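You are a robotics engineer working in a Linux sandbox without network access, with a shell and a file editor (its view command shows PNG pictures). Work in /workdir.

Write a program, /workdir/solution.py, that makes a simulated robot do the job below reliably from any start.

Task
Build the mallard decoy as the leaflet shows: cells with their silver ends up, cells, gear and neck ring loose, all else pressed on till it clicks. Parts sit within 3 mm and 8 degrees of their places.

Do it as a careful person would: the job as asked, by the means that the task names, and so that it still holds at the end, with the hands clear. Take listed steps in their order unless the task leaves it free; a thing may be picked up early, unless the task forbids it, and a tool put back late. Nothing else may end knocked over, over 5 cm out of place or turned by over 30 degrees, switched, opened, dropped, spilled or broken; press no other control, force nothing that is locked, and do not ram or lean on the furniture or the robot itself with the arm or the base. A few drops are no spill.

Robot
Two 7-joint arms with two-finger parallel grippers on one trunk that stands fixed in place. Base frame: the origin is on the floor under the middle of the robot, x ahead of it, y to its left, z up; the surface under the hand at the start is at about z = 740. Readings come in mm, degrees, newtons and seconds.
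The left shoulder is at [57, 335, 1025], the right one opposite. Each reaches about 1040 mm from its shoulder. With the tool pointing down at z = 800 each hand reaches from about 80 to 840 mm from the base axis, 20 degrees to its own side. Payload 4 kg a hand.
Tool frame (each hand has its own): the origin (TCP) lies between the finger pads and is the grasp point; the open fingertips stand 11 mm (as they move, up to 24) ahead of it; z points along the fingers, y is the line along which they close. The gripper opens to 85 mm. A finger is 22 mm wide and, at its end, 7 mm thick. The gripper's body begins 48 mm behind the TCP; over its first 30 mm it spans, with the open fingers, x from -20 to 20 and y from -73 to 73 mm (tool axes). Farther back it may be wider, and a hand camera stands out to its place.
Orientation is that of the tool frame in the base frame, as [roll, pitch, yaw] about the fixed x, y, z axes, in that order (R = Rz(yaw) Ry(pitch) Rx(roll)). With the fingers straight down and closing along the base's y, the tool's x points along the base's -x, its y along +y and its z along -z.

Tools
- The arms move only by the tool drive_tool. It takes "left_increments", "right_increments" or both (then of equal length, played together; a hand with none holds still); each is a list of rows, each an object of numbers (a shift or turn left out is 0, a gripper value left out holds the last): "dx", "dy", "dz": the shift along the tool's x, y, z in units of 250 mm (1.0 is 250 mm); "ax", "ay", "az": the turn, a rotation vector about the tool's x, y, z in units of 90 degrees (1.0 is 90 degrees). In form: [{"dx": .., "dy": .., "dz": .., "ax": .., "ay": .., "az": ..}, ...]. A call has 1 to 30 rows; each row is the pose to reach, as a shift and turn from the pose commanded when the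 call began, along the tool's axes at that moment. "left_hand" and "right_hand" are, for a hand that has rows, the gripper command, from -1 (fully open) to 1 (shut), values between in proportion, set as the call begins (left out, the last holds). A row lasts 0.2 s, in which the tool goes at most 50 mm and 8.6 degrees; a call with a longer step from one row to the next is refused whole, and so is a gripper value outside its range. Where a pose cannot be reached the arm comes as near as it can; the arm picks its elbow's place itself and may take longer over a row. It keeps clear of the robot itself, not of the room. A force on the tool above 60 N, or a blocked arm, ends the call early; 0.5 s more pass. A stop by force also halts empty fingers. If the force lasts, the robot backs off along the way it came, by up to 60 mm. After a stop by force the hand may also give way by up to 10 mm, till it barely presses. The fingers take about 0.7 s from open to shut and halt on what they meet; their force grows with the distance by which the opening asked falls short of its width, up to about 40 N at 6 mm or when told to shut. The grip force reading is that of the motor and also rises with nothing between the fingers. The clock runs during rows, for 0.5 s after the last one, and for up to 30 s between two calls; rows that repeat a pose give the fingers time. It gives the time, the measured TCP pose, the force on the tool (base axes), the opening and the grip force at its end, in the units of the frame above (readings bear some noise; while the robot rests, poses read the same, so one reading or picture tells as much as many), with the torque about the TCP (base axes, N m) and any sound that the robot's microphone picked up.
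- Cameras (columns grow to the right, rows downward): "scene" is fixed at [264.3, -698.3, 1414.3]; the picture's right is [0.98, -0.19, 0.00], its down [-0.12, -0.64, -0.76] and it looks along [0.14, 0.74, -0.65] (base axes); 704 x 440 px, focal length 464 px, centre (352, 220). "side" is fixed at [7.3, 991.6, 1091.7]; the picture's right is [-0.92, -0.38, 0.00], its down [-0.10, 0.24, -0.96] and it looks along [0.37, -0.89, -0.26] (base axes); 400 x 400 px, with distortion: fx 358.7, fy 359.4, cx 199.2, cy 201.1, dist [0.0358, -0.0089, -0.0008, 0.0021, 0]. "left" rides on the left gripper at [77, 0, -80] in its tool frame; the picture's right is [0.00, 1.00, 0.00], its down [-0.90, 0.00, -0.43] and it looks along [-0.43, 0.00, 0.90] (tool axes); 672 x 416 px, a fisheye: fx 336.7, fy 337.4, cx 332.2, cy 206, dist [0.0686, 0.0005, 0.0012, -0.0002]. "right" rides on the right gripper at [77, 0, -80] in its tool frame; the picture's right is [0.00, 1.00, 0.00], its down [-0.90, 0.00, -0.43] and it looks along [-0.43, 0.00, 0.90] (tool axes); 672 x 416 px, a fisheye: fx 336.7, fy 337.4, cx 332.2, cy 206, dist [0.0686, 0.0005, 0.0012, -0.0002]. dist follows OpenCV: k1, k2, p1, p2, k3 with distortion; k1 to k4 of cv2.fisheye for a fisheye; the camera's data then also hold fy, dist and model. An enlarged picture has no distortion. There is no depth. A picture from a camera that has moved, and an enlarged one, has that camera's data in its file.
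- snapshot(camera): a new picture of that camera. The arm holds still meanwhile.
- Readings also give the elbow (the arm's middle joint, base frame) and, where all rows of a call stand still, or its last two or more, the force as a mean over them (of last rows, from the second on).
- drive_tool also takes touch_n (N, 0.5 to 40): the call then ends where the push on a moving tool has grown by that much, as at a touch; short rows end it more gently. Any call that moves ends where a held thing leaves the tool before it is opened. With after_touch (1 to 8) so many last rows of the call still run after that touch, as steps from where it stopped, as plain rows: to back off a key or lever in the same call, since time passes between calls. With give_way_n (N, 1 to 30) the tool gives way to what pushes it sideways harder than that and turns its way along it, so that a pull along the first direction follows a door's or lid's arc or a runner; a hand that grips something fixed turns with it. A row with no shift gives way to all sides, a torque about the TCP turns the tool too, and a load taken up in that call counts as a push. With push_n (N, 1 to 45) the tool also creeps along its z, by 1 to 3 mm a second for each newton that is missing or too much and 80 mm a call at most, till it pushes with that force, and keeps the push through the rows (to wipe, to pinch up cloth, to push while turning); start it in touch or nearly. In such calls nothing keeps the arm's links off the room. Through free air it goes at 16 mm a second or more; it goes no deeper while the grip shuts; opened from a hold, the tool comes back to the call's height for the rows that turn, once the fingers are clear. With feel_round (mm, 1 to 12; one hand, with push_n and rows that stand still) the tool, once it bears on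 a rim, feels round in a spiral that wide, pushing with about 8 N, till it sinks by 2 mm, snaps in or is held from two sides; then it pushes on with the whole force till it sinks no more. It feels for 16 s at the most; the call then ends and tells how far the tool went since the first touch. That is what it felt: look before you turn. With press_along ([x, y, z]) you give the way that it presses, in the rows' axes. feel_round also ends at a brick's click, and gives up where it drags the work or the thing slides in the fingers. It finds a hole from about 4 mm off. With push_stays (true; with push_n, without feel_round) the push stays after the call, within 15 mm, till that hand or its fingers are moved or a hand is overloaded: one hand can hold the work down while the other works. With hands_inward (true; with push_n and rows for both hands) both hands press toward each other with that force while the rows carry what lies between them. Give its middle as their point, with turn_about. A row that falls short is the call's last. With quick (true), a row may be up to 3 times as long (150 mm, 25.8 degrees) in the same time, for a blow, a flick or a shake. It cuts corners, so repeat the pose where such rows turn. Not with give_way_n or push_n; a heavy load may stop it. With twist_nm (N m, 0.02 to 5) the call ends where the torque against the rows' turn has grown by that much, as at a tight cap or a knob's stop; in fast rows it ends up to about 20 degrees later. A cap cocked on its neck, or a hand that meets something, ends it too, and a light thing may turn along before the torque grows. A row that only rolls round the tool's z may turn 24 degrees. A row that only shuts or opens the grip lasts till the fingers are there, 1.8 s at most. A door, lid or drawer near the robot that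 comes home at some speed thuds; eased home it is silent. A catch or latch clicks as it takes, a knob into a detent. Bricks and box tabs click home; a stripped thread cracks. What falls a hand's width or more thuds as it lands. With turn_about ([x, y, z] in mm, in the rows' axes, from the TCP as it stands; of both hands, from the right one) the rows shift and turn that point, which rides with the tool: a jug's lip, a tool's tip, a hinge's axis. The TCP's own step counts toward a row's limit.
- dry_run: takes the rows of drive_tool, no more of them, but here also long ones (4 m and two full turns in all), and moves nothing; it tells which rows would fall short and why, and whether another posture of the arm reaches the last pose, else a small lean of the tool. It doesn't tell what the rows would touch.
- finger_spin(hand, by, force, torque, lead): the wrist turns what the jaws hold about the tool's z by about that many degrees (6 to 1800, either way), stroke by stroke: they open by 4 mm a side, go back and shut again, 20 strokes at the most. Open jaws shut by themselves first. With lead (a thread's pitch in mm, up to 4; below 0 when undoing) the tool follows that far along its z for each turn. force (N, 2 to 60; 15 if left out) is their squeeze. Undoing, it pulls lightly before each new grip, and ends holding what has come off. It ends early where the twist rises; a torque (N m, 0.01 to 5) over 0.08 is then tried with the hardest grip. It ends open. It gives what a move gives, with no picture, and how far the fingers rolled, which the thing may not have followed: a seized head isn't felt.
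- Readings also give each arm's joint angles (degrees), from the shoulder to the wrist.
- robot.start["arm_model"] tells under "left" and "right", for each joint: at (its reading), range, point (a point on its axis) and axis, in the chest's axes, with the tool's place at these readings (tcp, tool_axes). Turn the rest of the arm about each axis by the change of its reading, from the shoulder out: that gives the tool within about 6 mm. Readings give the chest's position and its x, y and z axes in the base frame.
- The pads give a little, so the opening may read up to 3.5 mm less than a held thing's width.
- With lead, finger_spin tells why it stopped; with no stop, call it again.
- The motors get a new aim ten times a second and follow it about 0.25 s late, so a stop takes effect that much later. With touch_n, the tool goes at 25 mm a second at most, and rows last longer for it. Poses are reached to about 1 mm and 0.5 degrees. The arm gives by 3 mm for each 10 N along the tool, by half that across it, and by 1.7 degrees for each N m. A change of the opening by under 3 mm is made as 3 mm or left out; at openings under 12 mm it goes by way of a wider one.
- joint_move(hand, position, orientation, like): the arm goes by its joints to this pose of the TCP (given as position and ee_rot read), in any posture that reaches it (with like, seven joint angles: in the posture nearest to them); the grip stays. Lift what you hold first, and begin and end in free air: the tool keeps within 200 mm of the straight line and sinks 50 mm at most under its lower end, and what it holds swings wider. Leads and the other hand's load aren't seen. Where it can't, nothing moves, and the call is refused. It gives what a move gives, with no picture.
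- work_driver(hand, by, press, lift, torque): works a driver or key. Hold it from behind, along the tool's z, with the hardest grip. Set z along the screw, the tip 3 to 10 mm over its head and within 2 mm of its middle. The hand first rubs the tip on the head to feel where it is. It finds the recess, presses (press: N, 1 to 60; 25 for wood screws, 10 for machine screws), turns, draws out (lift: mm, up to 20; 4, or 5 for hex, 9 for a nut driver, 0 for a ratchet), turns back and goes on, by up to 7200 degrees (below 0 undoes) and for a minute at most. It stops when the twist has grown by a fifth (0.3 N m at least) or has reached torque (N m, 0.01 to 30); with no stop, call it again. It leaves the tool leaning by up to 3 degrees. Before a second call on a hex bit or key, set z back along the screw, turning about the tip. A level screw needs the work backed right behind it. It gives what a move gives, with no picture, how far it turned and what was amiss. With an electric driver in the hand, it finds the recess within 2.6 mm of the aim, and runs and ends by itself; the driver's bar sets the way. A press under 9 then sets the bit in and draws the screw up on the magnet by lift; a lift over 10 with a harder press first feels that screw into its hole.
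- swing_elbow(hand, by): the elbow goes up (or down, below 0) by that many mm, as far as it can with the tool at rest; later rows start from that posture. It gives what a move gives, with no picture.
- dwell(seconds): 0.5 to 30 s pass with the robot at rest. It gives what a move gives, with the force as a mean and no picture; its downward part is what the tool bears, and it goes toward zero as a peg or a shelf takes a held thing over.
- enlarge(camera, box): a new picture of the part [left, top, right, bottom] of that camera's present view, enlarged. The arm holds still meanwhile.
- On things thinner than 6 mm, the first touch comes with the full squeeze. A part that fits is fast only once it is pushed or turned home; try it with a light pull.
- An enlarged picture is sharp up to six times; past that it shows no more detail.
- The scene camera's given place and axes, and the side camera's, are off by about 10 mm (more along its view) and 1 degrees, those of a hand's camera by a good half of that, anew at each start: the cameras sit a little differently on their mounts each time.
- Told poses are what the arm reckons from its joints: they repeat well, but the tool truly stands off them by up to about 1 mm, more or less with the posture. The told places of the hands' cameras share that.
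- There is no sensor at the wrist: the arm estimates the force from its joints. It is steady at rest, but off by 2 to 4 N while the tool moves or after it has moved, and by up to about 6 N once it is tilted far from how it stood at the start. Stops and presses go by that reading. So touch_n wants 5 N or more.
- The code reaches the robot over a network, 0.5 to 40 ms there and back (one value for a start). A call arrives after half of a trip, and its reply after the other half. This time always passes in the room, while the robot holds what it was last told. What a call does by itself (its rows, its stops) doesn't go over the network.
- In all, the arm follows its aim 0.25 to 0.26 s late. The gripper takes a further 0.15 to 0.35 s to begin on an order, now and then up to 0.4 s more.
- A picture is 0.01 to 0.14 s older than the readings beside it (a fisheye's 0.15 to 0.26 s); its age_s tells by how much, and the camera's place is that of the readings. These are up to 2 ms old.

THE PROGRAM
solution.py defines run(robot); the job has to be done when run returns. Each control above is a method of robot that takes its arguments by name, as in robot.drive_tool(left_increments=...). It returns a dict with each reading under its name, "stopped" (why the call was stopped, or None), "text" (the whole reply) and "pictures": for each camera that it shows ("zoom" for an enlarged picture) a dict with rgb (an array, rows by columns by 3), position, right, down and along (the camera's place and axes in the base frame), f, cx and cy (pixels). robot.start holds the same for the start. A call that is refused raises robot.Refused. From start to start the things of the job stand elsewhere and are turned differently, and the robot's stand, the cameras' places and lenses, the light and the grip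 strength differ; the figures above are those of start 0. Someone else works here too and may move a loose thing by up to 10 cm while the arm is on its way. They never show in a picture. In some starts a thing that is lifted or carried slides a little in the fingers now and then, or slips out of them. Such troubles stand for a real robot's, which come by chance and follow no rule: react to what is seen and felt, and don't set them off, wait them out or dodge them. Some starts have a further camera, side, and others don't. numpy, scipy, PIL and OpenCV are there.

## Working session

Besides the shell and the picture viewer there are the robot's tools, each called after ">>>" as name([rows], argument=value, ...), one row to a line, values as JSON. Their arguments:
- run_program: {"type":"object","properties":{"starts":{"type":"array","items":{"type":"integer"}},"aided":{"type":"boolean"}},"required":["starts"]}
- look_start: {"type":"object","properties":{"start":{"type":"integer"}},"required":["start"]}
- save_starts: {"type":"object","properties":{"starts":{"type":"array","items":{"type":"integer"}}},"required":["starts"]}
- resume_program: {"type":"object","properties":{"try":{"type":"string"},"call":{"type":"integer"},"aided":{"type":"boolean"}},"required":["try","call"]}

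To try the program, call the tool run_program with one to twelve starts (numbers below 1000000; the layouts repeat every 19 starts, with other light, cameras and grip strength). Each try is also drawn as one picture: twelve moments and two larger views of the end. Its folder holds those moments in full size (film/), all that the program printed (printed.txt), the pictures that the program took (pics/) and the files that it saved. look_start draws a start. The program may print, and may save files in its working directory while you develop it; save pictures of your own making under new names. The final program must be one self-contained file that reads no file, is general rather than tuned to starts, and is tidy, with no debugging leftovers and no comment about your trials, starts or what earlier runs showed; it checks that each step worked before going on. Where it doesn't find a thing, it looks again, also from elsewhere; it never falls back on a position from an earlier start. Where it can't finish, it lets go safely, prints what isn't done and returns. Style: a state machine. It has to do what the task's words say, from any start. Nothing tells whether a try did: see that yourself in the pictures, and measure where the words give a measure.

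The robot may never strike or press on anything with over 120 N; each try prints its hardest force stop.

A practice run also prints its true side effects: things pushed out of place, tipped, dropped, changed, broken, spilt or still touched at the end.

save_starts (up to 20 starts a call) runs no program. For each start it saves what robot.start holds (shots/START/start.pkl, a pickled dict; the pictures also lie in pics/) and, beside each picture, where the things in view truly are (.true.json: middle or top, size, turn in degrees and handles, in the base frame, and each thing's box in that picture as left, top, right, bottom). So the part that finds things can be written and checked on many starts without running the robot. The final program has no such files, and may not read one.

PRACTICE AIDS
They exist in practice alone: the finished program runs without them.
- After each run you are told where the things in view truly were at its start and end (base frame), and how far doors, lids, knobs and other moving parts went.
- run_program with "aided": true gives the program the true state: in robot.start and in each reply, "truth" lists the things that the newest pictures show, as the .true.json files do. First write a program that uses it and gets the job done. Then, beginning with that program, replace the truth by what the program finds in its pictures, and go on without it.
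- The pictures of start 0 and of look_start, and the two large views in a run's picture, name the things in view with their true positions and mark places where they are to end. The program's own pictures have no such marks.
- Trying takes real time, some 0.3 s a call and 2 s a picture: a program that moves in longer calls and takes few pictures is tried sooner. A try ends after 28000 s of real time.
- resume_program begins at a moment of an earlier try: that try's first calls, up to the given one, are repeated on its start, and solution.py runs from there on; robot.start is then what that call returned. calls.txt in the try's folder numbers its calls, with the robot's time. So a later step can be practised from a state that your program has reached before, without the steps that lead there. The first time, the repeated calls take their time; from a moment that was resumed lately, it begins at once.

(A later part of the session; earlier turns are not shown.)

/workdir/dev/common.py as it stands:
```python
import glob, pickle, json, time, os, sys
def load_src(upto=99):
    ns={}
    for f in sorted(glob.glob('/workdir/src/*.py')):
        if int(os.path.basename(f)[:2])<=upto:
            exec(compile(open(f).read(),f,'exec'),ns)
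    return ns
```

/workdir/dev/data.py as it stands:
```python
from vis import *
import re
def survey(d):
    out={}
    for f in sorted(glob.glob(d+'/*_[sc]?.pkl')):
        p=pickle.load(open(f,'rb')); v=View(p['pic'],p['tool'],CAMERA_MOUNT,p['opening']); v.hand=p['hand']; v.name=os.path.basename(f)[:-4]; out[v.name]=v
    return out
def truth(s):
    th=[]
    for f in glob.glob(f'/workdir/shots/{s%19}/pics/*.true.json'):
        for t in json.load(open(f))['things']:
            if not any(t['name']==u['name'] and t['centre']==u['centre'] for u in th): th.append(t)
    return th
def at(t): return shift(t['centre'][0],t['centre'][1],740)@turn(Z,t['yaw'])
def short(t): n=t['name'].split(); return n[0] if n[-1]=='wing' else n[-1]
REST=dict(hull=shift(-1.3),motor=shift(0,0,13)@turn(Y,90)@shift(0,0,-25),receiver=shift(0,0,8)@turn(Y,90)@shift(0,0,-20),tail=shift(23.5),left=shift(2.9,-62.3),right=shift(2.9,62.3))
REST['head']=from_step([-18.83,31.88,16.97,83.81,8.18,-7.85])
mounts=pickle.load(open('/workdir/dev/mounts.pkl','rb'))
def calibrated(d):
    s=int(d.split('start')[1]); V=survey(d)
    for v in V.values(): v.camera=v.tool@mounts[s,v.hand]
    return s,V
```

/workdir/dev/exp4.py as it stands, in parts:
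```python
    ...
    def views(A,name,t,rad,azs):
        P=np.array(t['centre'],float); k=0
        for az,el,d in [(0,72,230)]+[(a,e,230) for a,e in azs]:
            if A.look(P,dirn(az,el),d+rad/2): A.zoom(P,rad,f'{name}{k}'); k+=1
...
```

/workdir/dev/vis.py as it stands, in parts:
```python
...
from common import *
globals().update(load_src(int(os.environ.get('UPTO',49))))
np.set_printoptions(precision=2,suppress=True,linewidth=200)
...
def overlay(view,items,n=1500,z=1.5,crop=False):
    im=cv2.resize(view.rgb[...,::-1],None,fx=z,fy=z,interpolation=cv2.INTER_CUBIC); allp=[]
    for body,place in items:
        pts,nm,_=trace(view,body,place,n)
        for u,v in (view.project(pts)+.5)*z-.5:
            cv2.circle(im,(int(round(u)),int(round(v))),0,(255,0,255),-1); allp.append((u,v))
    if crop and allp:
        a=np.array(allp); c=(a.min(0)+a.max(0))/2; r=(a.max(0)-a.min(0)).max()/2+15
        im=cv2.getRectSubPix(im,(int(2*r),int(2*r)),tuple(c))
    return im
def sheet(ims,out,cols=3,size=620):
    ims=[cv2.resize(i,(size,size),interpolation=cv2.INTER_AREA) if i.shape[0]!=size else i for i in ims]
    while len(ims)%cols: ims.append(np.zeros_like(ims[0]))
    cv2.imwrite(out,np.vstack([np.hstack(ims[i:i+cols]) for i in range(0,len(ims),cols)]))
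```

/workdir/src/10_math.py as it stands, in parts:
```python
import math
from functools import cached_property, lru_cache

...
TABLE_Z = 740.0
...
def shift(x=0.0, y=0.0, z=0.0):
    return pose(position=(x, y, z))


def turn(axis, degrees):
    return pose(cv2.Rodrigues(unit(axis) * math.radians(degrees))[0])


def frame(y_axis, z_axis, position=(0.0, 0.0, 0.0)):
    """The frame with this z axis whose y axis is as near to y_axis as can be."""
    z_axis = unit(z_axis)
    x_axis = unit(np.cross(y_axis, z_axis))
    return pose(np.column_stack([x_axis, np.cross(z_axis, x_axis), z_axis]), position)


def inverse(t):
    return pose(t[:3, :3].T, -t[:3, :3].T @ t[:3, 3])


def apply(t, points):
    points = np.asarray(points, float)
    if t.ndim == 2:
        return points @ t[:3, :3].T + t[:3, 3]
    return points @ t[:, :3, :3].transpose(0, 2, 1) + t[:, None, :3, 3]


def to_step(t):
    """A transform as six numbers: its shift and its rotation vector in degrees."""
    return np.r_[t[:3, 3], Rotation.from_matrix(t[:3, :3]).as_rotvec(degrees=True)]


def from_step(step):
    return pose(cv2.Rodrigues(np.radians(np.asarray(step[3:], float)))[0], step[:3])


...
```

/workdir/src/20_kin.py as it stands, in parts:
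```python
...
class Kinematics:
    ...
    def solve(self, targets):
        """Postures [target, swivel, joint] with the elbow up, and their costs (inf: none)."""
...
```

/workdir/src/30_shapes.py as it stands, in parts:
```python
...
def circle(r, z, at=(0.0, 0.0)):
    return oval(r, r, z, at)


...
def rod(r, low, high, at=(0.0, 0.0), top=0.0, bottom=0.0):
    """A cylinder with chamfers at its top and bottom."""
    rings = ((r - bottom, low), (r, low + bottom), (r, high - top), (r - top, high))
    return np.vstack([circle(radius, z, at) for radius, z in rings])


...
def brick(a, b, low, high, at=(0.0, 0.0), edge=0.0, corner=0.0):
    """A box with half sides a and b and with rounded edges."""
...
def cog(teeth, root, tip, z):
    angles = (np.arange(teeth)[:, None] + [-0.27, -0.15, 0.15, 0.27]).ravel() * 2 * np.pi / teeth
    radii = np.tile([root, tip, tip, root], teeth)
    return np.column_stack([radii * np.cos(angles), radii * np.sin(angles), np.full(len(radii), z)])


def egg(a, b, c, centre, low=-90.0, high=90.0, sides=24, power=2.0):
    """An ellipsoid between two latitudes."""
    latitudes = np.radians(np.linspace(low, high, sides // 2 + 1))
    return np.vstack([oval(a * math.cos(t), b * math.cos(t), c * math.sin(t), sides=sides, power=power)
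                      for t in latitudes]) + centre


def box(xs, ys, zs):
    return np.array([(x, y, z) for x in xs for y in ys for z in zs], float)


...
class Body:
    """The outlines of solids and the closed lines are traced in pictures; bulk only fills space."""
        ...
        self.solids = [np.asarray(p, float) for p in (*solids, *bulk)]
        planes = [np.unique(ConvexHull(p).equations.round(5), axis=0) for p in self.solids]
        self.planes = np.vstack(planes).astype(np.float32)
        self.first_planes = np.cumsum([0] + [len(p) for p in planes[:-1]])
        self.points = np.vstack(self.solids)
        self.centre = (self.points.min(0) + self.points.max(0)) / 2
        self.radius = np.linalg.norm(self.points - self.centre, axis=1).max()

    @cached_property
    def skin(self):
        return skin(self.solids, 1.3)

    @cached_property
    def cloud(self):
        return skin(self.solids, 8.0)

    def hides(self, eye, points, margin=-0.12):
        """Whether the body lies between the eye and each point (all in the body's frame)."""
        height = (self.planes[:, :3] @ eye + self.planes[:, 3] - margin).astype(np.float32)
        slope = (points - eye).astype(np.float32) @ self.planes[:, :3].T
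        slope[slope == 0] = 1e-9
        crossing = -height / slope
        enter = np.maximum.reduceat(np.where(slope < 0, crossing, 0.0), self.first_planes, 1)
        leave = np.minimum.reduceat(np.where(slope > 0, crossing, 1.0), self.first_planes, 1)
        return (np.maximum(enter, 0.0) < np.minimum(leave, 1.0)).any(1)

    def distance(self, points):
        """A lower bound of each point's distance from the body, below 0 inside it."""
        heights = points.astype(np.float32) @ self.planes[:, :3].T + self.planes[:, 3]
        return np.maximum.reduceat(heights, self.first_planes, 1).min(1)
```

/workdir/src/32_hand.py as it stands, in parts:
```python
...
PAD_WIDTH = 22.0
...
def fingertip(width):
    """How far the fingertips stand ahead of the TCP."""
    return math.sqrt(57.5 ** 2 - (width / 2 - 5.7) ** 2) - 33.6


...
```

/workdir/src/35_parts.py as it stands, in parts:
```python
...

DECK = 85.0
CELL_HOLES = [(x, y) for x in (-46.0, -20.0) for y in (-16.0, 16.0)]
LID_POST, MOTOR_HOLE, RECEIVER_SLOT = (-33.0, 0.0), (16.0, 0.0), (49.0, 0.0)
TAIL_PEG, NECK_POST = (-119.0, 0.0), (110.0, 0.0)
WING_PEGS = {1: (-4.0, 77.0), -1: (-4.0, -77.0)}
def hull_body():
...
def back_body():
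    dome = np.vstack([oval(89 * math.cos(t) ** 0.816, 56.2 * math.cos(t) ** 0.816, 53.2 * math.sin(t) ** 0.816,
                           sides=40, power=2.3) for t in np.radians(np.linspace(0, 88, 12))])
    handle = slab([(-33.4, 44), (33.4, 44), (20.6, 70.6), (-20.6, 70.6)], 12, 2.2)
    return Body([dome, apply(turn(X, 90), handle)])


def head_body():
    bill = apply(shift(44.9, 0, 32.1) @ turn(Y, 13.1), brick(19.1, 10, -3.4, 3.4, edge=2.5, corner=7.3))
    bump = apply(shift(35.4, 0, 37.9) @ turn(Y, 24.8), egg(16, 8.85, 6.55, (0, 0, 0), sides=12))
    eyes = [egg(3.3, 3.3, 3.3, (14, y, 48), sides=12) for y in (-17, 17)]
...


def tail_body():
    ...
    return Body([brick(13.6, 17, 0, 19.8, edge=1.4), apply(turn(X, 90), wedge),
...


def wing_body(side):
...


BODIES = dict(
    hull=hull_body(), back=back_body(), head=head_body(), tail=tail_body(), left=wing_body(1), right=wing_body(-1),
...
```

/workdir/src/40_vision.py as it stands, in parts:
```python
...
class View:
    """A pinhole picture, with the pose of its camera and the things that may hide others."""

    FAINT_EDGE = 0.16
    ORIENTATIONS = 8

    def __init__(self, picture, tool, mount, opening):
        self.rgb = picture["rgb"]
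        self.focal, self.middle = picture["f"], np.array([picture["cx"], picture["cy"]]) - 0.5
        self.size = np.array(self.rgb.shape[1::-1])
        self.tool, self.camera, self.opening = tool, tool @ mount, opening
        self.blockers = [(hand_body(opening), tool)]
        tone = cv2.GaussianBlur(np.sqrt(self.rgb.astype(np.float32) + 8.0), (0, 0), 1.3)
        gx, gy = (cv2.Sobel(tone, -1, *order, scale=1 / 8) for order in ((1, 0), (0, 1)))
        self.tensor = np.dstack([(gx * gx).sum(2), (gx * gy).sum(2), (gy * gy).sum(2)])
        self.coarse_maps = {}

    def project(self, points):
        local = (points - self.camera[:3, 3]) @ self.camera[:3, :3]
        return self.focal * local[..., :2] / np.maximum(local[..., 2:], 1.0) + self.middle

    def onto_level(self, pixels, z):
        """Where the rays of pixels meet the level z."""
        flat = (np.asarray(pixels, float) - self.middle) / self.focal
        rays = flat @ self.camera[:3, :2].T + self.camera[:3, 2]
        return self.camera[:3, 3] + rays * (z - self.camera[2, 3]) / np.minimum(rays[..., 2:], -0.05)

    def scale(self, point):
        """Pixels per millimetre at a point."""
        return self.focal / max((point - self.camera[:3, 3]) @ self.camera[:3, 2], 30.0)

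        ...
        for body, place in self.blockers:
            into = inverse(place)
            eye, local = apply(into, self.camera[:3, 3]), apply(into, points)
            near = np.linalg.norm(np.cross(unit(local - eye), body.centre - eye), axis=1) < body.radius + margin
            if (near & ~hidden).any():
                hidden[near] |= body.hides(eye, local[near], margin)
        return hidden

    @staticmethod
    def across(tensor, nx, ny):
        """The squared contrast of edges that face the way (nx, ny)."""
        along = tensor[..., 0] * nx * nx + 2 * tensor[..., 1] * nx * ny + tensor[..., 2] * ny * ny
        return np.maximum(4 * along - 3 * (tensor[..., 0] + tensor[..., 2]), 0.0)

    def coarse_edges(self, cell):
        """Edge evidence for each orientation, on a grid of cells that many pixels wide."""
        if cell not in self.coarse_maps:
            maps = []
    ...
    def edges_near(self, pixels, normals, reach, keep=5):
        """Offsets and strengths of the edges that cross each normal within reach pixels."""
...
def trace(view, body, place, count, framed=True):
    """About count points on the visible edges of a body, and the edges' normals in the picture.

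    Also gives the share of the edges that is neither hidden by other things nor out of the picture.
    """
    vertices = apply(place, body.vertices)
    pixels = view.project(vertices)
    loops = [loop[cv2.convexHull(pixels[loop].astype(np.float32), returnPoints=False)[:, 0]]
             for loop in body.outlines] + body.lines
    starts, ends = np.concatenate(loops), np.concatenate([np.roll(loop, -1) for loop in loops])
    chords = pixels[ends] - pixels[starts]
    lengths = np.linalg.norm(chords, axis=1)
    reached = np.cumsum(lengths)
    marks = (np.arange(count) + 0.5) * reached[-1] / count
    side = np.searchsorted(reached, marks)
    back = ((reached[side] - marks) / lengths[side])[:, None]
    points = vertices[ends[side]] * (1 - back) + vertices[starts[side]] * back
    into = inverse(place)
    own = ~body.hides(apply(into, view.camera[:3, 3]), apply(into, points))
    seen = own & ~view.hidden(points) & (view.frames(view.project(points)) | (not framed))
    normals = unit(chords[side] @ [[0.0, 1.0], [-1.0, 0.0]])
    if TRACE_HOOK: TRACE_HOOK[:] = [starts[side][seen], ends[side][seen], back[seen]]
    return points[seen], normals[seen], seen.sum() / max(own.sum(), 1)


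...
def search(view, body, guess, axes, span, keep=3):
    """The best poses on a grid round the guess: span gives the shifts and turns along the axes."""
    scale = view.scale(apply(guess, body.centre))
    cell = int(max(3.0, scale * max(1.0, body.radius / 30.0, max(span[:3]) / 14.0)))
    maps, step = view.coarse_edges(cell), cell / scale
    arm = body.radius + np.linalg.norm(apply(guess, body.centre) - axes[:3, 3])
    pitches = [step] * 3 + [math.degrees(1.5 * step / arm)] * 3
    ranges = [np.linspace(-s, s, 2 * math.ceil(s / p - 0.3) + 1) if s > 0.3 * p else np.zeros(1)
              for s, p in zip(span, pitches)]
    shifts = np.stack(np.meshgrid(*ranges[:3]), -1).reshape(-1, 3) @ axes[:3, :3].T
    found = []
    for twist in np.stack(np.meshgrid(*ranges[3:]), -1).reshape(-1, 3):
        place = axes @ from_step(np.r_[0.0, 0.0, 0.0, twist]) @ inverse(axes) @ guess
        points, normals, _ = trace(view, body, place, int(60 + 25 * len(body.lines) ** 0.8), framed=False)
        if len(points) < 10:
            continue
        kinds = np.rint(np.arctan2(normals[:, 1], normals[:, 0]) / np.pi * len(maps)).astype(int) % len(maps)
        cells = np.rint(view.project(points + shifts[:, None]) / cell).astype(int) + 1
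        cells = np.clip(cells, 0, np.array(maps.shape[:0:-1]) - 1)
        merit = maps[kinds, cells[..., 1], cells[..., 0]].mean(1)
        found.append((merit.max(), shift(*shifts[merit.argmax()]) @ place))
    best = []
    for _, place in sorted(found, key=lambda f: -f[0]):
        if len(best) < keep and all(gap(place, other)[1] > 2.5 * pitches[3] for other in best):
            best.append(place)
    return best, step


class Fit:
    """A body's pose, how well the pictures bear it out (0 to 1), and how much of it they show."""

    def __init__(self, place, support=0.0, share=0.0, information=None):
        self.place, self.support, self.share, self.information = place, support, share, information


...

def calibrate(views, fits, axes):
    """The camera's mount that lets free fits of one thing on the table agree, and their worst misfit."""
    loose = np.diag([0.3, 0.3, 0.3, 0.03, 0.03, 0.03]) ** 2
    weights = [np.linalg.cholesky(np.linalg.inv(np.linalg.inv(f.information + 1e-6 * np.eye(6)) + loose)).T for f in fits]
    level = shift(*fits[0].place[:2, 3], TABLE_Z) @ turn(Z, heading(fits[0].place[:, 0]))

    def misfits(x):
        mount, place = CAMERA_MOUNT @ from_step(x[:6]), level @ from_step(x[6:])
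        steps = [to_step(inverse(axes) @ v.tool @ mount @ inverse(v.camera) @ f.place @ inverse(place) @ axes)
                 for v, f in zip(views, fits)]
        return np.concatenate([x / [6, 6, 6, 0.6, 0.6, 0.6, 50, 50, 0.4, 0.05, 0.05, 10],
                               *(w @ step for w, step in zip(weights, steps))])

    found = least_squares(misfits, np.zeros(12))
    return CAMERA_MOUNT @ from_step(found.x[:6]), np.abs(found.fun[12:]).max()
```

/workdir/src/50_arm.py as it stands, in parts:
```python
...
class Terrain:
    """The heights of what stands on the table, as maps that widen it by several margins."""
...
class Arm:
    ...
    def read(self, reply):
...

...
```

View /workdir/view/a.png

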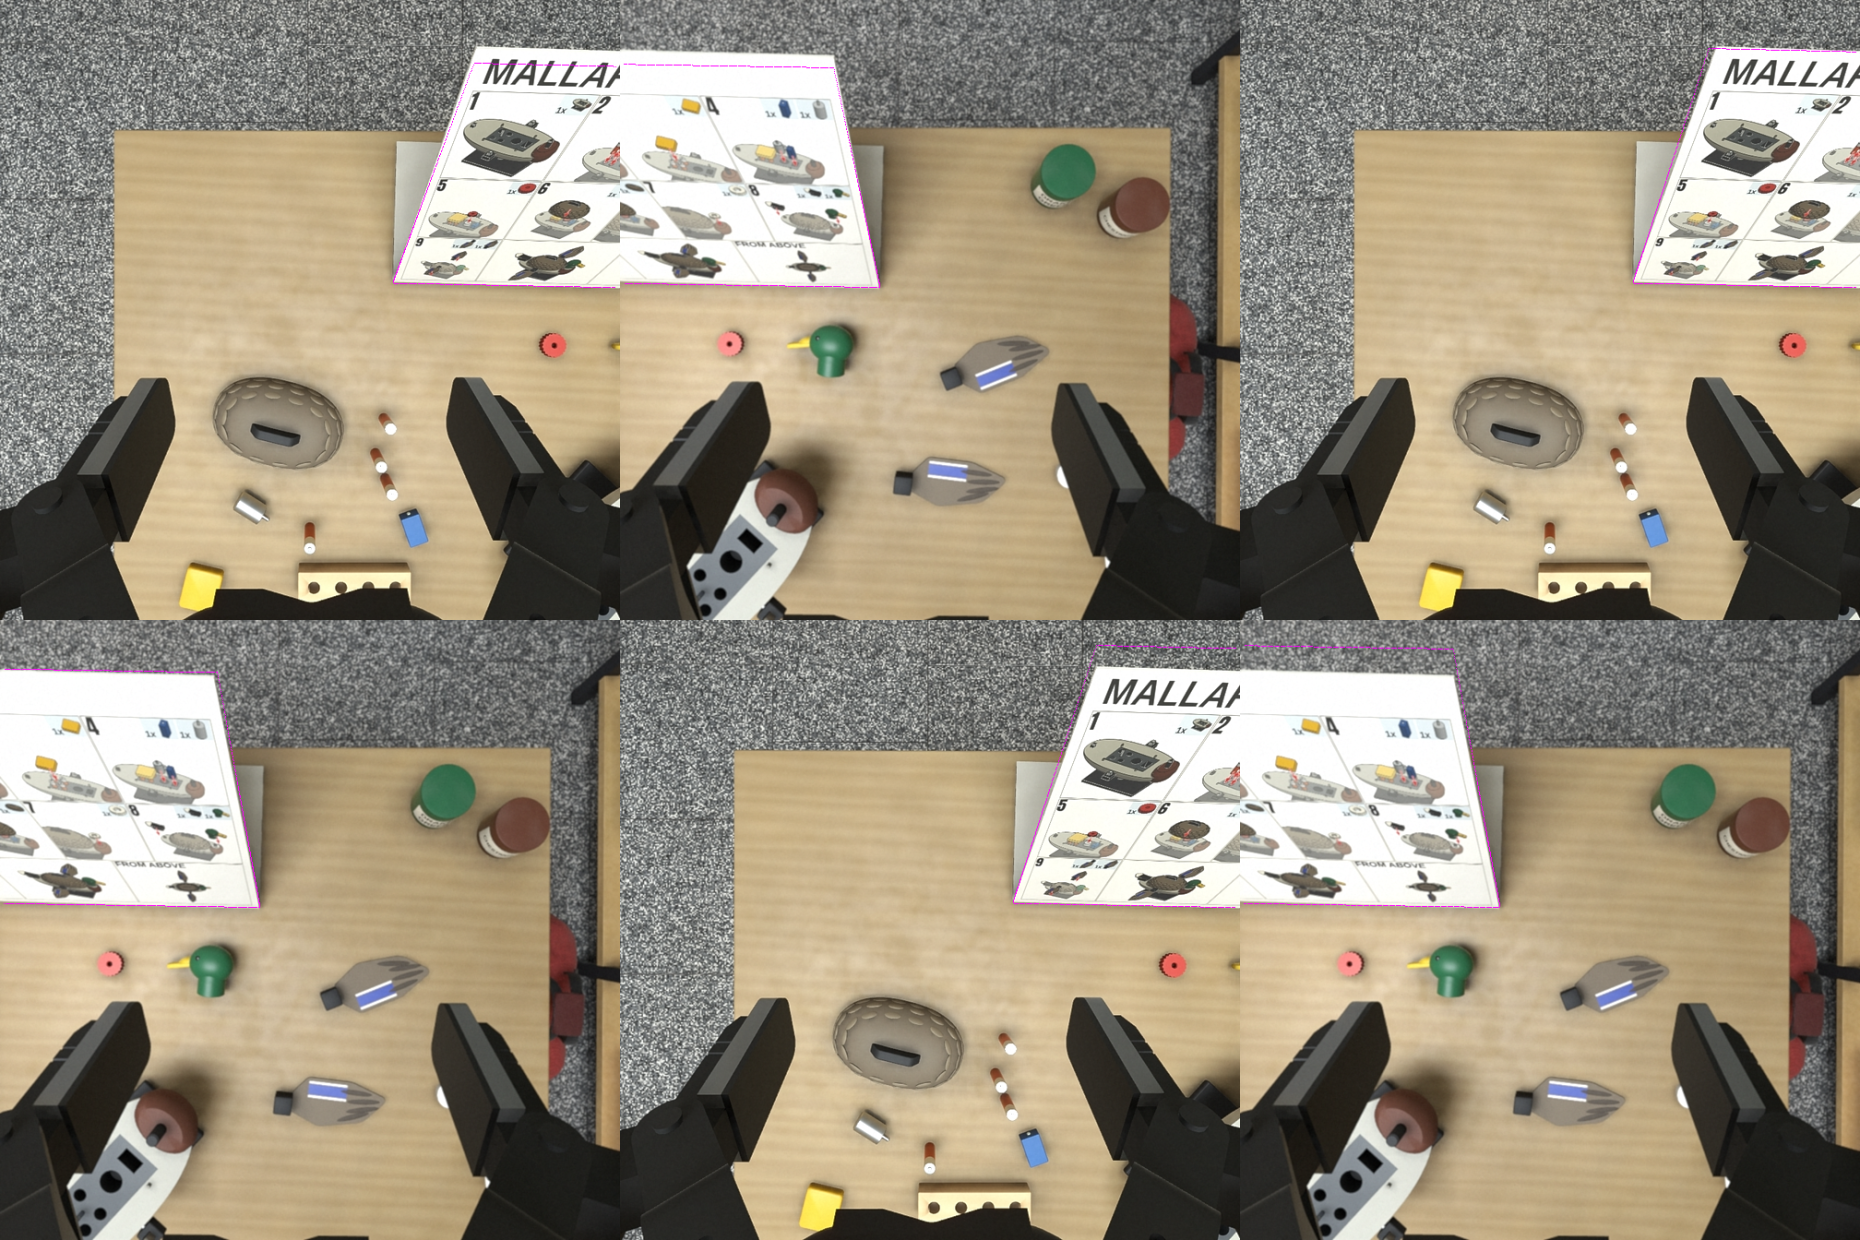

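```bash
cd /workdir; python3 - <<'E'
s=open('src/35_parts.py').read()
s=s[:s.index('BODIES = dict(')]
s=s.replace('''DECK = 85.0
''','''DECK = 85.0
''')
s+='''@dataclass(eq=False)
class Grip:
    """The tool's pose in a part's frame, and the width between the pads."""

    tool: np.ndarray
    width: int
    cost: float


def pinches(across, width, shapes, cost=0.0, centre=(0.0, 0.0, 0.0), ways=(1,)):
    """Grips that close along `across`, each with the camera on either side.

    A shape is (tilt, low, far): the tool's tilt from the part's z, the height of the pads' lowest
    corner, and how far their other corner passes the part's axis.
    """
    grips = []
    for way in ways:
        for tilt, low, far in shapes:
            corner = shift(*centre) @ frame(way * across, -Z) @ shift(-far, 0, -low - PAD_WIDTH * math.sin(math.radians(tilt)))
            tool = corner @ turn(Y, -tilt) @ shift(PAD_WIDTH / 2, 0, -fingertip(width))
            grips += [Grip(tool @ turn(Z, roll), width, cost) for roll in (0, 180)]
    return grips


def from_above(low):
    return [(0, low, 11.0), (15, low, 13.5), (30, low, 14.5), (45, low, 13.0)]


def resting(body, rotation):
    """The body's pose when it rests on the origin, turned that way."""
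    points = apply(rotation, body.points)
    return shift(*-apply(rotation, body.centre)[:2], -points[:, 2].min()) @ rotation


@dataclass(eq=False)
class Kind:
    """What is known of a kind of thing before any picture is taken."""

    name: str
    body: Body
    keys: tuple                 # patches that give it away: (colour, point, least and most area)
    turns: int = 1              # into how many equal steps a turn about its z falls
    lying: tuple = ()           # rotations in which it may rest, besides upright
    twin: np.ndarray = None     # the flip after which it looks nearly the same
    grips: tuple = ()
    seats: tuple = ()           # where it belongs, in the hull's frame
    entry: float = 0.0          # how far above its seat it first meets the hull
    early: float = 0.0          # how far above its seat it may be let go
    crown: tuple = (0, 0, 0)    # where a fingertip presses it home
    clicks: bool = False

    @cached_property
    def rests(self):
        return [resting(self.body, rotation) for rotation in (np.eye(4), *self.lying)]

    @cached_property
    def symmetries(self):
        return np.array([turn(Z, 360.0 * i / self.turns) for i in range(self.turns)])


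ROUND = 24
ON_SIDE, UPSIDE_DOWN = turn(Y, 90), turn(X, 180)
BOTH_WAYS = (1, -1)
HEAD_ON_CHEEK = np.array([0.0, 0.0, 0.0, 83.8, 8.2, -7.85])

HULL = Kind("hull", hull_body(), [("chestnut", (*NECK_POST, 101), 900, 7000), ("white", (0, 0, DECK), 6000, 30000)])
BLOCK = Kind("drilled block", Body([brick(75, 20, 0, 22)], [circle(8, 22, (x, 0)) for x in (-54, -18, 18, 54)]),
             [("pale", (0, 0, 22), 1500, 7500)], turns=2)
TIN = Kind("tin", Body([rod(33, 0, 60, top=1.5)]),
           [("green", (0, 0, 60), 2500, 8000), ("chestnut", (0, 0, 60), 2500, 8000)], turns=ROUND)
LEAFLET = Kind("leaflet", Body([], bulk=[np.vstack([box((0, 193), (-210, 210), (0,)), box((152,), (-210, 210), (265,))])]), [])

CELL = Kind(
    "cell", Body([rod(7, 0, 48), rod(2.55, 48, 50, top=0.3)], [circle(7.02, 34.2), circle(7, 48)]),
    [("orange", (0, 0, 17), 25, 800)], ROUND, (ON_SIDE,), shift(z=48) @ UPSIDE_DOWN,
    pinches(Y, 14, from_above(36)[:3]) + pinches(Y, 14, [(30, 22, 5), (45, 18, 5), (60, 14, 5), (90, 13, 5)], 0.5),
    [shift(x, y, 60) for x, y in CELL_HOLES], entry=25, early=17, crown=(0, 0, 50))
LID = Kind(
    "cell lid", Body([brick(24.5, 27.5, 0, 13, edge=2, corner=5.4)]),
    [("yellow", (0, 0, 13), 1000, 4500)], 2, (), None,
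    pinches(X, 49, from_above(2.5)) + pinches(Y, 55, from_above(2.5)),
    [shift(*LID_POST, 104)], entry=6, crown=(0, 0, 13), clicks=True)
MOTOR = Kind(
    "motor", Body([rod(13, 0, 37.8, top=0.25, bottom=1.5), rod(3, 37.8, 50, top=1)], [circle(13, 1.5), circle(13, 37.5)]),
    [("steel", (0, 0, 25), 60, 1600)], ROUND, (ON_SIDE,), shift(z=37.8) @ UPSIDE_DOWN,
    pinches(Y, 26, [(tilt, 26, 11) for tilt in (0, 15)]) + pinches(Y, 26, [(30, 20, 11), (45, 18, 11), (60, 14, 11), (90, 9, 11)]),
    [shift(*MOTOR_HOLE, 60)], entry=25, early=14, crown=(0, 0, 50), clicks=True)
RECEIVER = Kind(
    "receiver", Body([brick(8, 13, 0, 39.8, edge=1.2), egg(3, 3, 3, (0, 0, 38.4), sides=12)]),
    [("blue", (0, 0, 24), 150, 2200)], 2, (ON_SIDE, turn(X, 90)), shift(z=39.8) @ UPSIDE_DOWN,
    pinches(Y, 26, from_above(27)[:2]) + pinches(Y, 26, [(30, 20, 6), (45, 18, 6), (60, 14, 6), (90, 9, 6)])
    + pinches(X, 16, [(0, 27, 11), (15, 27, 11), (30, 20, 11), (45, 18, 11), (60, 14, 11), (90, 9, 11)]),
    [shift(*RECEIVER_SLOT, 60)], entry=25, early=14, crown=(0, 0, 40), clicks=True)
GEAR = Kind(
    "gear", Body([], [cog(20, 15.4, 16.55, 9), circle(4.35, 9)], [rod(15.1, 0, 9)]),
    [("red", (0, 0, 9), 300, 1500)], 20, (), None, pinches(Y, 32, from_above(2)[:3]),
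    [shift(*MOTOR_HOLE, 97.8)], entry=12.2, early=6, crown=(10, 0, 9))
BACK = Kind(
    "back", back_body(), [("black", (0, 0, 68), 300, 2500)], 2, (), None, pinches(Y, 12, from_above(55)),
    [shift(-8, 0, DECK)], entry=7, crown=(0, 0, 72.8), clicks=True)
RING = Kind(
    "neck ring", Body([rod(18.5, 0, 9, top=0.4, bottom=0.4)], [circle(8.55, 9), circle(18.1, 9)]),
    [("white", (0, 0, 9), 300, 1400)], ROUND, (), None, pinches(Y, 37, from_above(2)[:3]),
    [shift(*NECK_POST, 101)], entry=24, early=8, crown=(13, 0, 9))
TAIL = Kind(
    "tail", tail_body(), [("black", (-9, 0, 19), 700, 3500)], 1, (), None,
    pinches(Y, 34, from_above(5), ways=BOTH_WAYS),
    [shift(*TAIL_PEG, DECK)], entry=11, crown=(0, 0, 19.8), clicks=True)
HEAD = Kind(
    "head", head_body(), [("green", (2, 0, 34), 1200, 4500)], 1,
    (from_step(HEAD_ON_CHEEK), from_step(HEAD_ON_CHEEK * [1, 1, 1, -1, 1, -1])), None,
    pinches(Y, 43, [(0, 28, 11), (15, 26, 12), (30, 24, 13)], centre=(3, 0, 0), ways=BOTH_WAYS)
    + pinches(X, 36, [(60, -9, 7), (75, -7.5, 9), (90, -5, 8)], ways=BOTH_WAYS),
    [shift(*NECK_POST, 110)], entry=15, early=8, crown=(3, 0, 64), clicks=True)
LEFT_WING, RIGHT_WING = (Kind(
    f"{name} wing", wing_body(side), [("violet", (-19.9, side * 56, 3), 250, 1300)], 1, (), None,
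    pinches(X, 24, from_above(5), ways=BOTH_WAYS) + pinches(Y, 24, from_above(5), 0.5, ways=BOTH_WAYS),
    [shift(*WING_PEGS[side], 81)], entry=12, crown=(0, 0, 20.3), clicks=True) for name, side in (("left", 1), ("right", -1)))

STEPS = ([CELL] * 4, [LID], [MOTOR, RECEIVER], [GEAR], [BACK], [RING], [TAIL, HEAD], [LEFT_WING, RIGHT_WING])


'''
open('src/35_parts.py','w').write(s)
s=open('src/10_math.py').read()
s=s.replace("from functools","from dataclasses import dataclass\nfrom functools")
open('src/10_math.py','w').write(s)

s=open('src/40_vision.py').read()
s=s.replace('''    ORIENTATIONS = 8
''','''    ORIENTATIONS = 8
    WOOD = np.array([0.82, 0.686, 0.49], np.float32)
    # Hue, saturation and value of each colour, once the picture is balanced on the table's wood.
    COLOURS = {
        "red": ((-15, 0.38, 0.3), (11.5, 1.0, 9.0)),
        "orange": ((12, 0.6, 0.25), (25, 1.0, 0.85)),
        "chestnut": ((8, 0.3, 0.22), (23, 0.6, 0.68)),
        "yellow": ((43, 0.35, 0.7), (68, 1.0, 9.0)),
        "pale": ((37.5, 0.13, 0.86), (68, 0.38, 9.0)),
        "green": ((105, 0.18, 0.12), (165, 1.0, 0.9)),
        "blue": ((198, 0.25, 0.2), (222, 1.0, 9.0)),
        "violet": ((223, 0.17, 0.4), (250, 1.0, 9.0)),
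        "black": ((-60, 0.0, 0.0), (300, 0.34, 0.43)),
        "steel": ((-60, 0.0, 0.5), (300, 0.22, 9.0)),
        "white": ((-60, 0.0, 0.76), (300, 0.2, 9.0)),
    }
''')
s=s.replace('''    @staticmethod
    def across(''','''    @cached_property
    def hsv(self):
        rgb = cv2.GaussianBlur(self.rgb.astype(np.float32) / 255.0, (0, 0), 1.0)
        wood = cv2.inRange(cv2.cvtColor(rgb, cv2.COLOR_RGB2HSV), (22, 0.22, 0.45), (50, 0.6, 1.0)) > 0
        if wood.mean() > 0.05:
            rgb *= self.WOOD / np.median(rgb[wood], 0)
        hsv = cv2.cvtColor(rgb, cv2.COLOR_RGB2HSV)
        hsv[..., 0] = (hsv[..., 0] + 60.0) % 360.0 - 60.0
        return hsv

    def mask(self, colour):
        """The pixels of a colour, but for those of the blockers."""
        mask = cv2.inRange(self.hsv, *self.COLOURS[colour])
        for body, place in self.blockers:
            for solid in body.solids:
                pixels = np.clip(self.project(apply(place, solid)), -1e4, 1e4).astype(np.int32)
                outline = cv2.convexHull(pixels)
                cv2.fillConvexPoly(mask, outline, 0)
                cv2.polylines(mask, [outline], True, 0, 5)
        return mask

    def patches(self, colour):
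        """The middle and the area, in pixels, of each patch of a colour."""
        mask = cv2.morphologyEx(self.mask(colour), cv2.MORPH_OPEN, np.ones((3, 3), np.uint8))
        _, _, stats, middles = cv2.connectedComponentsWithStats(mask)
        return middles[1:], stats[1:, cv2.CC_STAT_AREA]

    @staticmethod
    def across(''')
s=s.replace('''        return self.focal / max((point - self.camera[:3, 3]) @ self.camera[:3, 2], 30.0)''','''        return self.focal / np.maximum((point - self.camera[:3, 3]) @ self.camera[:3, 2], 30.0)''')
s=s.replace('''    Also gives the share of the edges that is neither hidden by other things nor out of the picture.''','''    Also gives the share of the edges that is neither hidden by other things nor out of the picture,
    and their length in pixels.''')
s=s.replace("return points[seen], normals[seen], seen.sum() / max(own.sum(), 1)","return points[seen], normals[seen], seen.sum() / max(own.sum(), 1), reached[-1] * seen.mean()")
s=s.replace("points, normals, _ = trace(","points, normals, *_ = trace(")
a=s.index('class Fit:'); b=s.index('def calibrate(')
s=s[:a]+'''@dataclass(eq=False)
class Fit:
    """A body's pose, how well a picture bears it out (0 to 1), and how much of it the picture shows."""

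    place: np.ndarray
    support: float = 0.0
    share: float = 0.0
    length: float = 0.0
    information: np.ndarray = None

    @property
    def evidence(self):
        """Millimetres of edge that speak for the pose, less those that speak against it."""
        return (self.support - 0.45) * self.length


def refine(view, body, place, axes, spread, reach=2.0, count=400):
    """Pulls a pose onto the edges within reach mm; spread tells how far it may be off along the axes."""
    prior, stiffness = place, np.diag(1.0 / np.maximum(spread, 1e-3) ** 2)
    scale = view.scale(apply(place, body.centre))
    noise = max(0.12, 0.9 / scale)
    for width in (max(reach, 3 * noise), max(reach / 3, 2 * noise), 2 * noise):
        points, normals, share, length = trace(view, body, place, count)
        if len(points) < 12:
            return Fit(prior)
        pixels = view.project(points)
        moves = [axes[:3, k] for k in range(3)]
        moves += [np.cross(axes[:3, k], points - axes[:3, 3]) * np.pi / 180 for k in range(3)]
        rows = np.stack([((view.project(points + 0.01 * m) - pixels) * normals).sum(1) for m in moves], 1)
        offsets, strengths = view.edges_near(pixels, normals, math.ceil(2 * width * scale) + 2)
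        rows, offsets = rows / (0.01 * scale), offsets / scale
        strayed = to_step(inverse(axes) @ place @ inverse(prior) @ axes)
        step = np.zeros(6)
        for sigma in np.geomspace(width, max(width / 3, noise), 8):
            match = strengths * np.exp(-0.5 * ((offsets - (rows @ step)[:, None]) / sigma) ** 2)
            weights = match / (match.sum(1, keepdims=True) + 0.15) * 30.0 / (count * noise ** 2)
            information = rows.T @ (rows * weights.sum(1)[:, None])
            step = np.linalg.solve(information + stiffness, rows.T @ (weights * offsets).sum(1) - stiffness @ strayed)
        place = axes @ from_step(step) @ inverse(axes) @ place
    misfit = (offsets - (rows @ step)[:, None]) / max(0.3, 1.5 * noise)
    return Fit(place, (strengths * np.exp(-0.5 * misfit ** 2)).max(1).mean(), share, length / scale, information)


def hunt(view, body, guess, axes, span, spread, keep=3):
    """The best fit within the span round a guess."""
    places, step = search(view, body, guess, axes, span, keep)
    fits = [refine(view, body, p, shift(*(apply(p @ inverse(guess), axes[:3, 3]) - axes[:3, 3])) @ axes, spread, 1.3 * step)
            for p in places]
    return max(fits, key=lambda f: f.evidence, default=Fit(guess))


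'''+s[b:]
open('src/40_vision.py','w').write(s)
s=open('dev/vis.py').read()
s=s.replace("pts,nm,_=trace","pts,nm,*_=trace").replace("os.environ.get('UPTO',49)","os.environ.get('UPTO',89)")
open('dev/vis.py','w').write(s)
E
cat > src/45_scene.py <<'E'
# ----------------------------------------------------------------------------
# What stands where
# ----------------------------------------------------------------------------


@dataclass(eq=False)
class Thing:
    kind: Kind
    place: np.ndarray = None    # where it was last seen
    seen: bool = False          # whether it is taken to be there still
    on_hull: np.ndarray = None  # its pose in the hull's frame while it rides on the hull
    held: bool = False
    fitted: bool = False


class Scene:
    ON_TABLE = (4.0, 4.0, 1.0, 0.1, 0.1, 5.0)
    FOUND, KEPT = 0.62, 0.5

    def __init__(self):
        self.hull, self.leaflet = Thing(HULL), Thing(LEAFLET)
        self.parts = [Thing(kind) for step in STEPS for kind in step]
        self.others = [Thing(BLOCK), Thing(TIN), Thing(TIN)]
        self.things = [self.hull, self.leaflet, *self.parts, *self.others]

    def bodies(self, without=None):
        return [(t.kind.body, t.place) for t in self.things if t.place is not None and t is not without]

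    def terrain(self, without=None):
        return Terrain([(t.kind.body, t.place) for t in self.things
                        if t.place is not None and not t.held and t is not without])

    def put(self, thing, place):
        thing.place, thing.seen = place, True
        for rider in self.parts:
            if rider.on_hull is not None:
                rider.place = self.hull.place @ rider.on_hull

    def screen(self, view, without):
        """The view, with all things that are known but one as its blockers."""
        view.blockers[1:] = [(t.kind.body, t.place) for t in self.things if t.seen and t is not without]
        return view

    def candidates(self, view, kind, rests, level=TABLE_Z, slack=0.0):
        """Fits of a kind on the patches of its key colours."""
        for colour, point, least, most in kind.keys:
            pixels, areas = view.patches(colour)
            for rest in rests:
                key = apply(rest, point)
                spots = view.onto_level(pixels, level + key[2])
                sizes = areas / view.scale(spots) ** 2
                likely = (sizes > least) & (sizes < most) & (np.abs(spots[:, :2] - [650, 0]) < [500, 780]).all(1)
                reach = slack + 5.0 + 0.25 * math.sqrt(most)
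                yaw = 180.0 / kind.turns if abs(rest[2, 2]) > 0.99 else 180.0
                for spot in spots[likely]:
                    yield hunt(view, kind.body, shift(*(spot - key)) @ rest, shift(*spot), (reach, reach, 0, 0, 0, yaw),
                               np.add(self.ON_TABLE, [0, 0, slack, 0, 0, 0]))

    def detect(self, view, thing, slack=0.0):
        """Looks for a thing all over a view; tells whether it was found."""
        fits = [f for f in self.candidates(self.screen(view, thing), thing.kind, thing.kind.rests, slack=slack)
                if f.support > self.FOUND and f.share > 0.55]
        if fits:
            self.put(thing, max(fits, key=lambda f: f.support).place)
        return bool(fits)

    def find_leaflet(self, views):
        """Sets the leaflet where its sheet covers the most white, and none lies round it."""
        across, up = (g.ravel() for g in np.meshgrid(np.linspace(-204, 204, 13), [0.02, 0.06, 0.3, 0.6, 0.95]))
        inside = np.column_stack([152 * up, across, 265 * up])
        outside = np.vstack([[(-7, y, 0) for y in np.linspace(-204, 204, 13)],
                             [(152 * u, y, 265 * u) for u in (0.0, 0.1, 0.6, 0.9) for y in (-218, 218)]])
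        points, signs = np.vstack([inside, outside]), np.r_[np.ones(len(inside)), -np.ones(len(outside))]
        masks = [np.pad(cv2.blur(self.screen(v, self.leaflet).mask("white"), (7, 7)) / 255.0, 1) for v in views]
        best = np.array([750.0, 0.0, 0.0])
        for span in ((260, 360, 14), (24, 36, 4), (5, 7, 1)):
            grid = best + np.stack(np.meshgrid(*(np.linspace(-s, s, n) for s, n in zip(span, (21, 21, 7)))), -1).reshape(-1, 3)
            places = np.array([shift(x, y, TABLE_Z) @ turn(Z, yaw) for x, y, yaw in grid])
            merit = 0.0
            for view, mask in zip(views, masks):
                pixels = np.clip(np.rint(view.project(apply(places, points))) + 1, 0, view.size + 1).astype(int)
                merit = merit + mask[pixels[..., 1], pixels[..., 0]] @ signs
            best = grid[merit.argmax()]
        if merit.max() > 15.0:
            self.put(self.leaflet, places[merit.argmax()])


E
cat > dev/t8.py <<'E'
from data import *
ims=[]
for d in sorted(glob.glob('runs/010_start*')):
    s,V=calibrated(d); sc=Scene(); t0=time.time(); th=truth(s); views=list(V.values())
    for v in views:
        if sc.detect(v,sc.hull): break
    sc.find_leaflet(views); print(s,'leaflet',to_step(sc.leaflet.place)[[0,1,5]],round(time.time()-t0,1))
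    order=sorted(sc.parts+sc.others,key=lambda t:-t.kind.body.radius); out=[]
    for t in order:
        for v in views:
            if sc.detect(v,t): t.view=v; break
    for t in [sc.hull]+order:
        if not t.seen: out.append(t.kind.name+' MISSING'); continue
        c=apply(t.place,t.kind.body.centre); n=t.kind.name.split(); n=n[0] if n[-1]=='wing' else n[-1]
        e=min([np.linalg.norm(apply(at(u)@REST.get(n,np.eye(4)),t.kind.body.centre)[:2]-c[:2]) for u in th if short(u)==n]+[99])
        v=getattr(t,'view',views[2]); f=refine(sc.screen(v,t),t.kind.body,t.place,shift(*c),sc.ON_TABLE)
        out.append('%s %.1f %.2f %s'%(n,e,f.support,v.name[0]+v.name[-2:]))
    print('  ','; '.join(out),round(time.time()-t0,1))
    for n in('left_s0','right_s1'):
        v=V[n]; v.blockers[1:]=[]; ims.append(overlay(v,[(b if b is not LEAFLET.body else Body(b.solids),p) for b,p in sc.bodies()],z=1,n=600))
sheet(ims,'view/a.png',4,480)
E
sed -i "s/^REST\['head'\]/REST['head']/" dev/data.py; python3 dev/t8.py
```

```text
0 leaflet [648.4 111.6   9. ] 3.8
   hull 0.8 0.93 lc2; back 2.1 0.90 ls0; drilled block MISSING; left 1.5 0.80 lc1; right 2.7 0.70 rs0; head 0.4 0.75 lc0; tin 99.0 0.74 rs1; tin 99.0 0.69 rs1; tail 2.5 0.81 rs0; lid 1.8 0.80 ls0; motor 1.5 0.68 lc0; cell 1.8 0.85 lc0; cell 1.4 0.83 lc0; cell 1.4 0.83 lc0; cell 1.2 0.83 lc0; receiver 1.4 0.97 lc2; ring 3.1 0.89 rs0; gear MISSING 10.3
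1 leaflet [689.8   44.7   -1.33] 3.0
   hull 0.9 0.92 lc2; back 0.6 0.90 ls0; block 99.0 0.86 ls0; left 1.2 0.80 lc2; right 1.8 0.71 rs0; head 0.8 0.72 lc1; tin 99.0 0.83 rs1; tin 99.0 0.81 rs1; tail 1.7 0.90 rs0; lid 0.8 0.81 ls0; motor MISSING; cell 0.3 0.88 lc0; cell 0.2 0.89 lc1; cell 1.6 0.75 ls1; cell MISSING; receiver 8.7 0.65 lc0; ring 2.7 0.84 rs0; gear MISSING 28.2
11 leaflet [780.3  69.8   0. ] 2.9
   hull 0.4 0.91 lc2; back 2.2 0.86 ls0; block 1.6 0.95 ls0; left 1.0 0.79 lc0; right 2.4 0.78 lc0; head 3.0 0.77 rs0; tin 99.0 0.82 rs1; tin 99.0 0.82 rs1; tail 2.3 0.92 rs0; lid 3.7 0.80 ls0; motor 1.8 0.66 lc0; cell 0.9 0.78 lc0; cell 2.2 0.72 ls0; cell 1.9 0.68 ls0; cell 2.5 0.70 ls1; receiver 2.1 0.85 lc0; ring 2.6 0.72 lc0; gear MISSING 10.6
2 leaflet [ 819.8  -116.6     2.33] 3.3
   hull 0.4 0.91 lc2; back 0.3 0.86 ls0; block 1.1 0.88 ls0; left 0.6 0.74 lc0; right wing MISSING; head 0.9 0.79 lc2; tin 99.0 0.88 rs1; tin 99.0 0.84 rs1; tail 0.1 0.87 rs0; lid 1.5 0.92 ls0; motor MISSING; cell 1.1 0.85 lc0; cell 0.6 0.76 lc0; cell 0.9 0.81 lc2; cell 1.3 0.64 ls0; receiver 0.9 0.90 lc0; ring 1.5 0.84 lc0; gear MISSING 26.8
4 leaflet [751.9  163.4    1.33] 3.3
   hull 1.0 0.92 lc2; back 0.7 0.81 lc1; block 1.6 0.92 ls0; left 1.7 0.79 lc0; right 0.8 0.76 rs0; head 1.1 0.88 rs0; tin 99.0 0.82 rs1; tin 99.0 0.82 rs1; tail 1.2 0.92 rs0; lid 2.1 0.85 ls0; motor MISSING; cell 1.3 0.82 lc0; cell 1.9 0.72 ls0; cell 1.7 0.64 ls0; cell MISSING; receiver 1.0 0.83 ls0; ring 1.0 0.77 lc0; gear MISSING 21.5
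6 leaflet [854.   -49.     2.67] 3.4
   hull 1.0 0.88 lc2; back 5.3 0.88 ls0; block 3.0 0.78 ls0; left 1.5 0.70 rs0; right 2.8 0.76 lc1; head 2.1 0.74 rs0; tin 99.0 0.80 rs1; tin 99.0 0.79 rs1; tail 0.9 0.88 rs0; lid 0.7 0.79 ls1; motor MISSING; cell 2.5 0.85 lc0; cell 1.8 0.84 lc0; cell 0.9 0.77 lc2; cell 4.0 0.70 ls0; receiver 1.8 0.87 ls0; ring 3.3 0.77 lc0; gear MISSING 23.2
```

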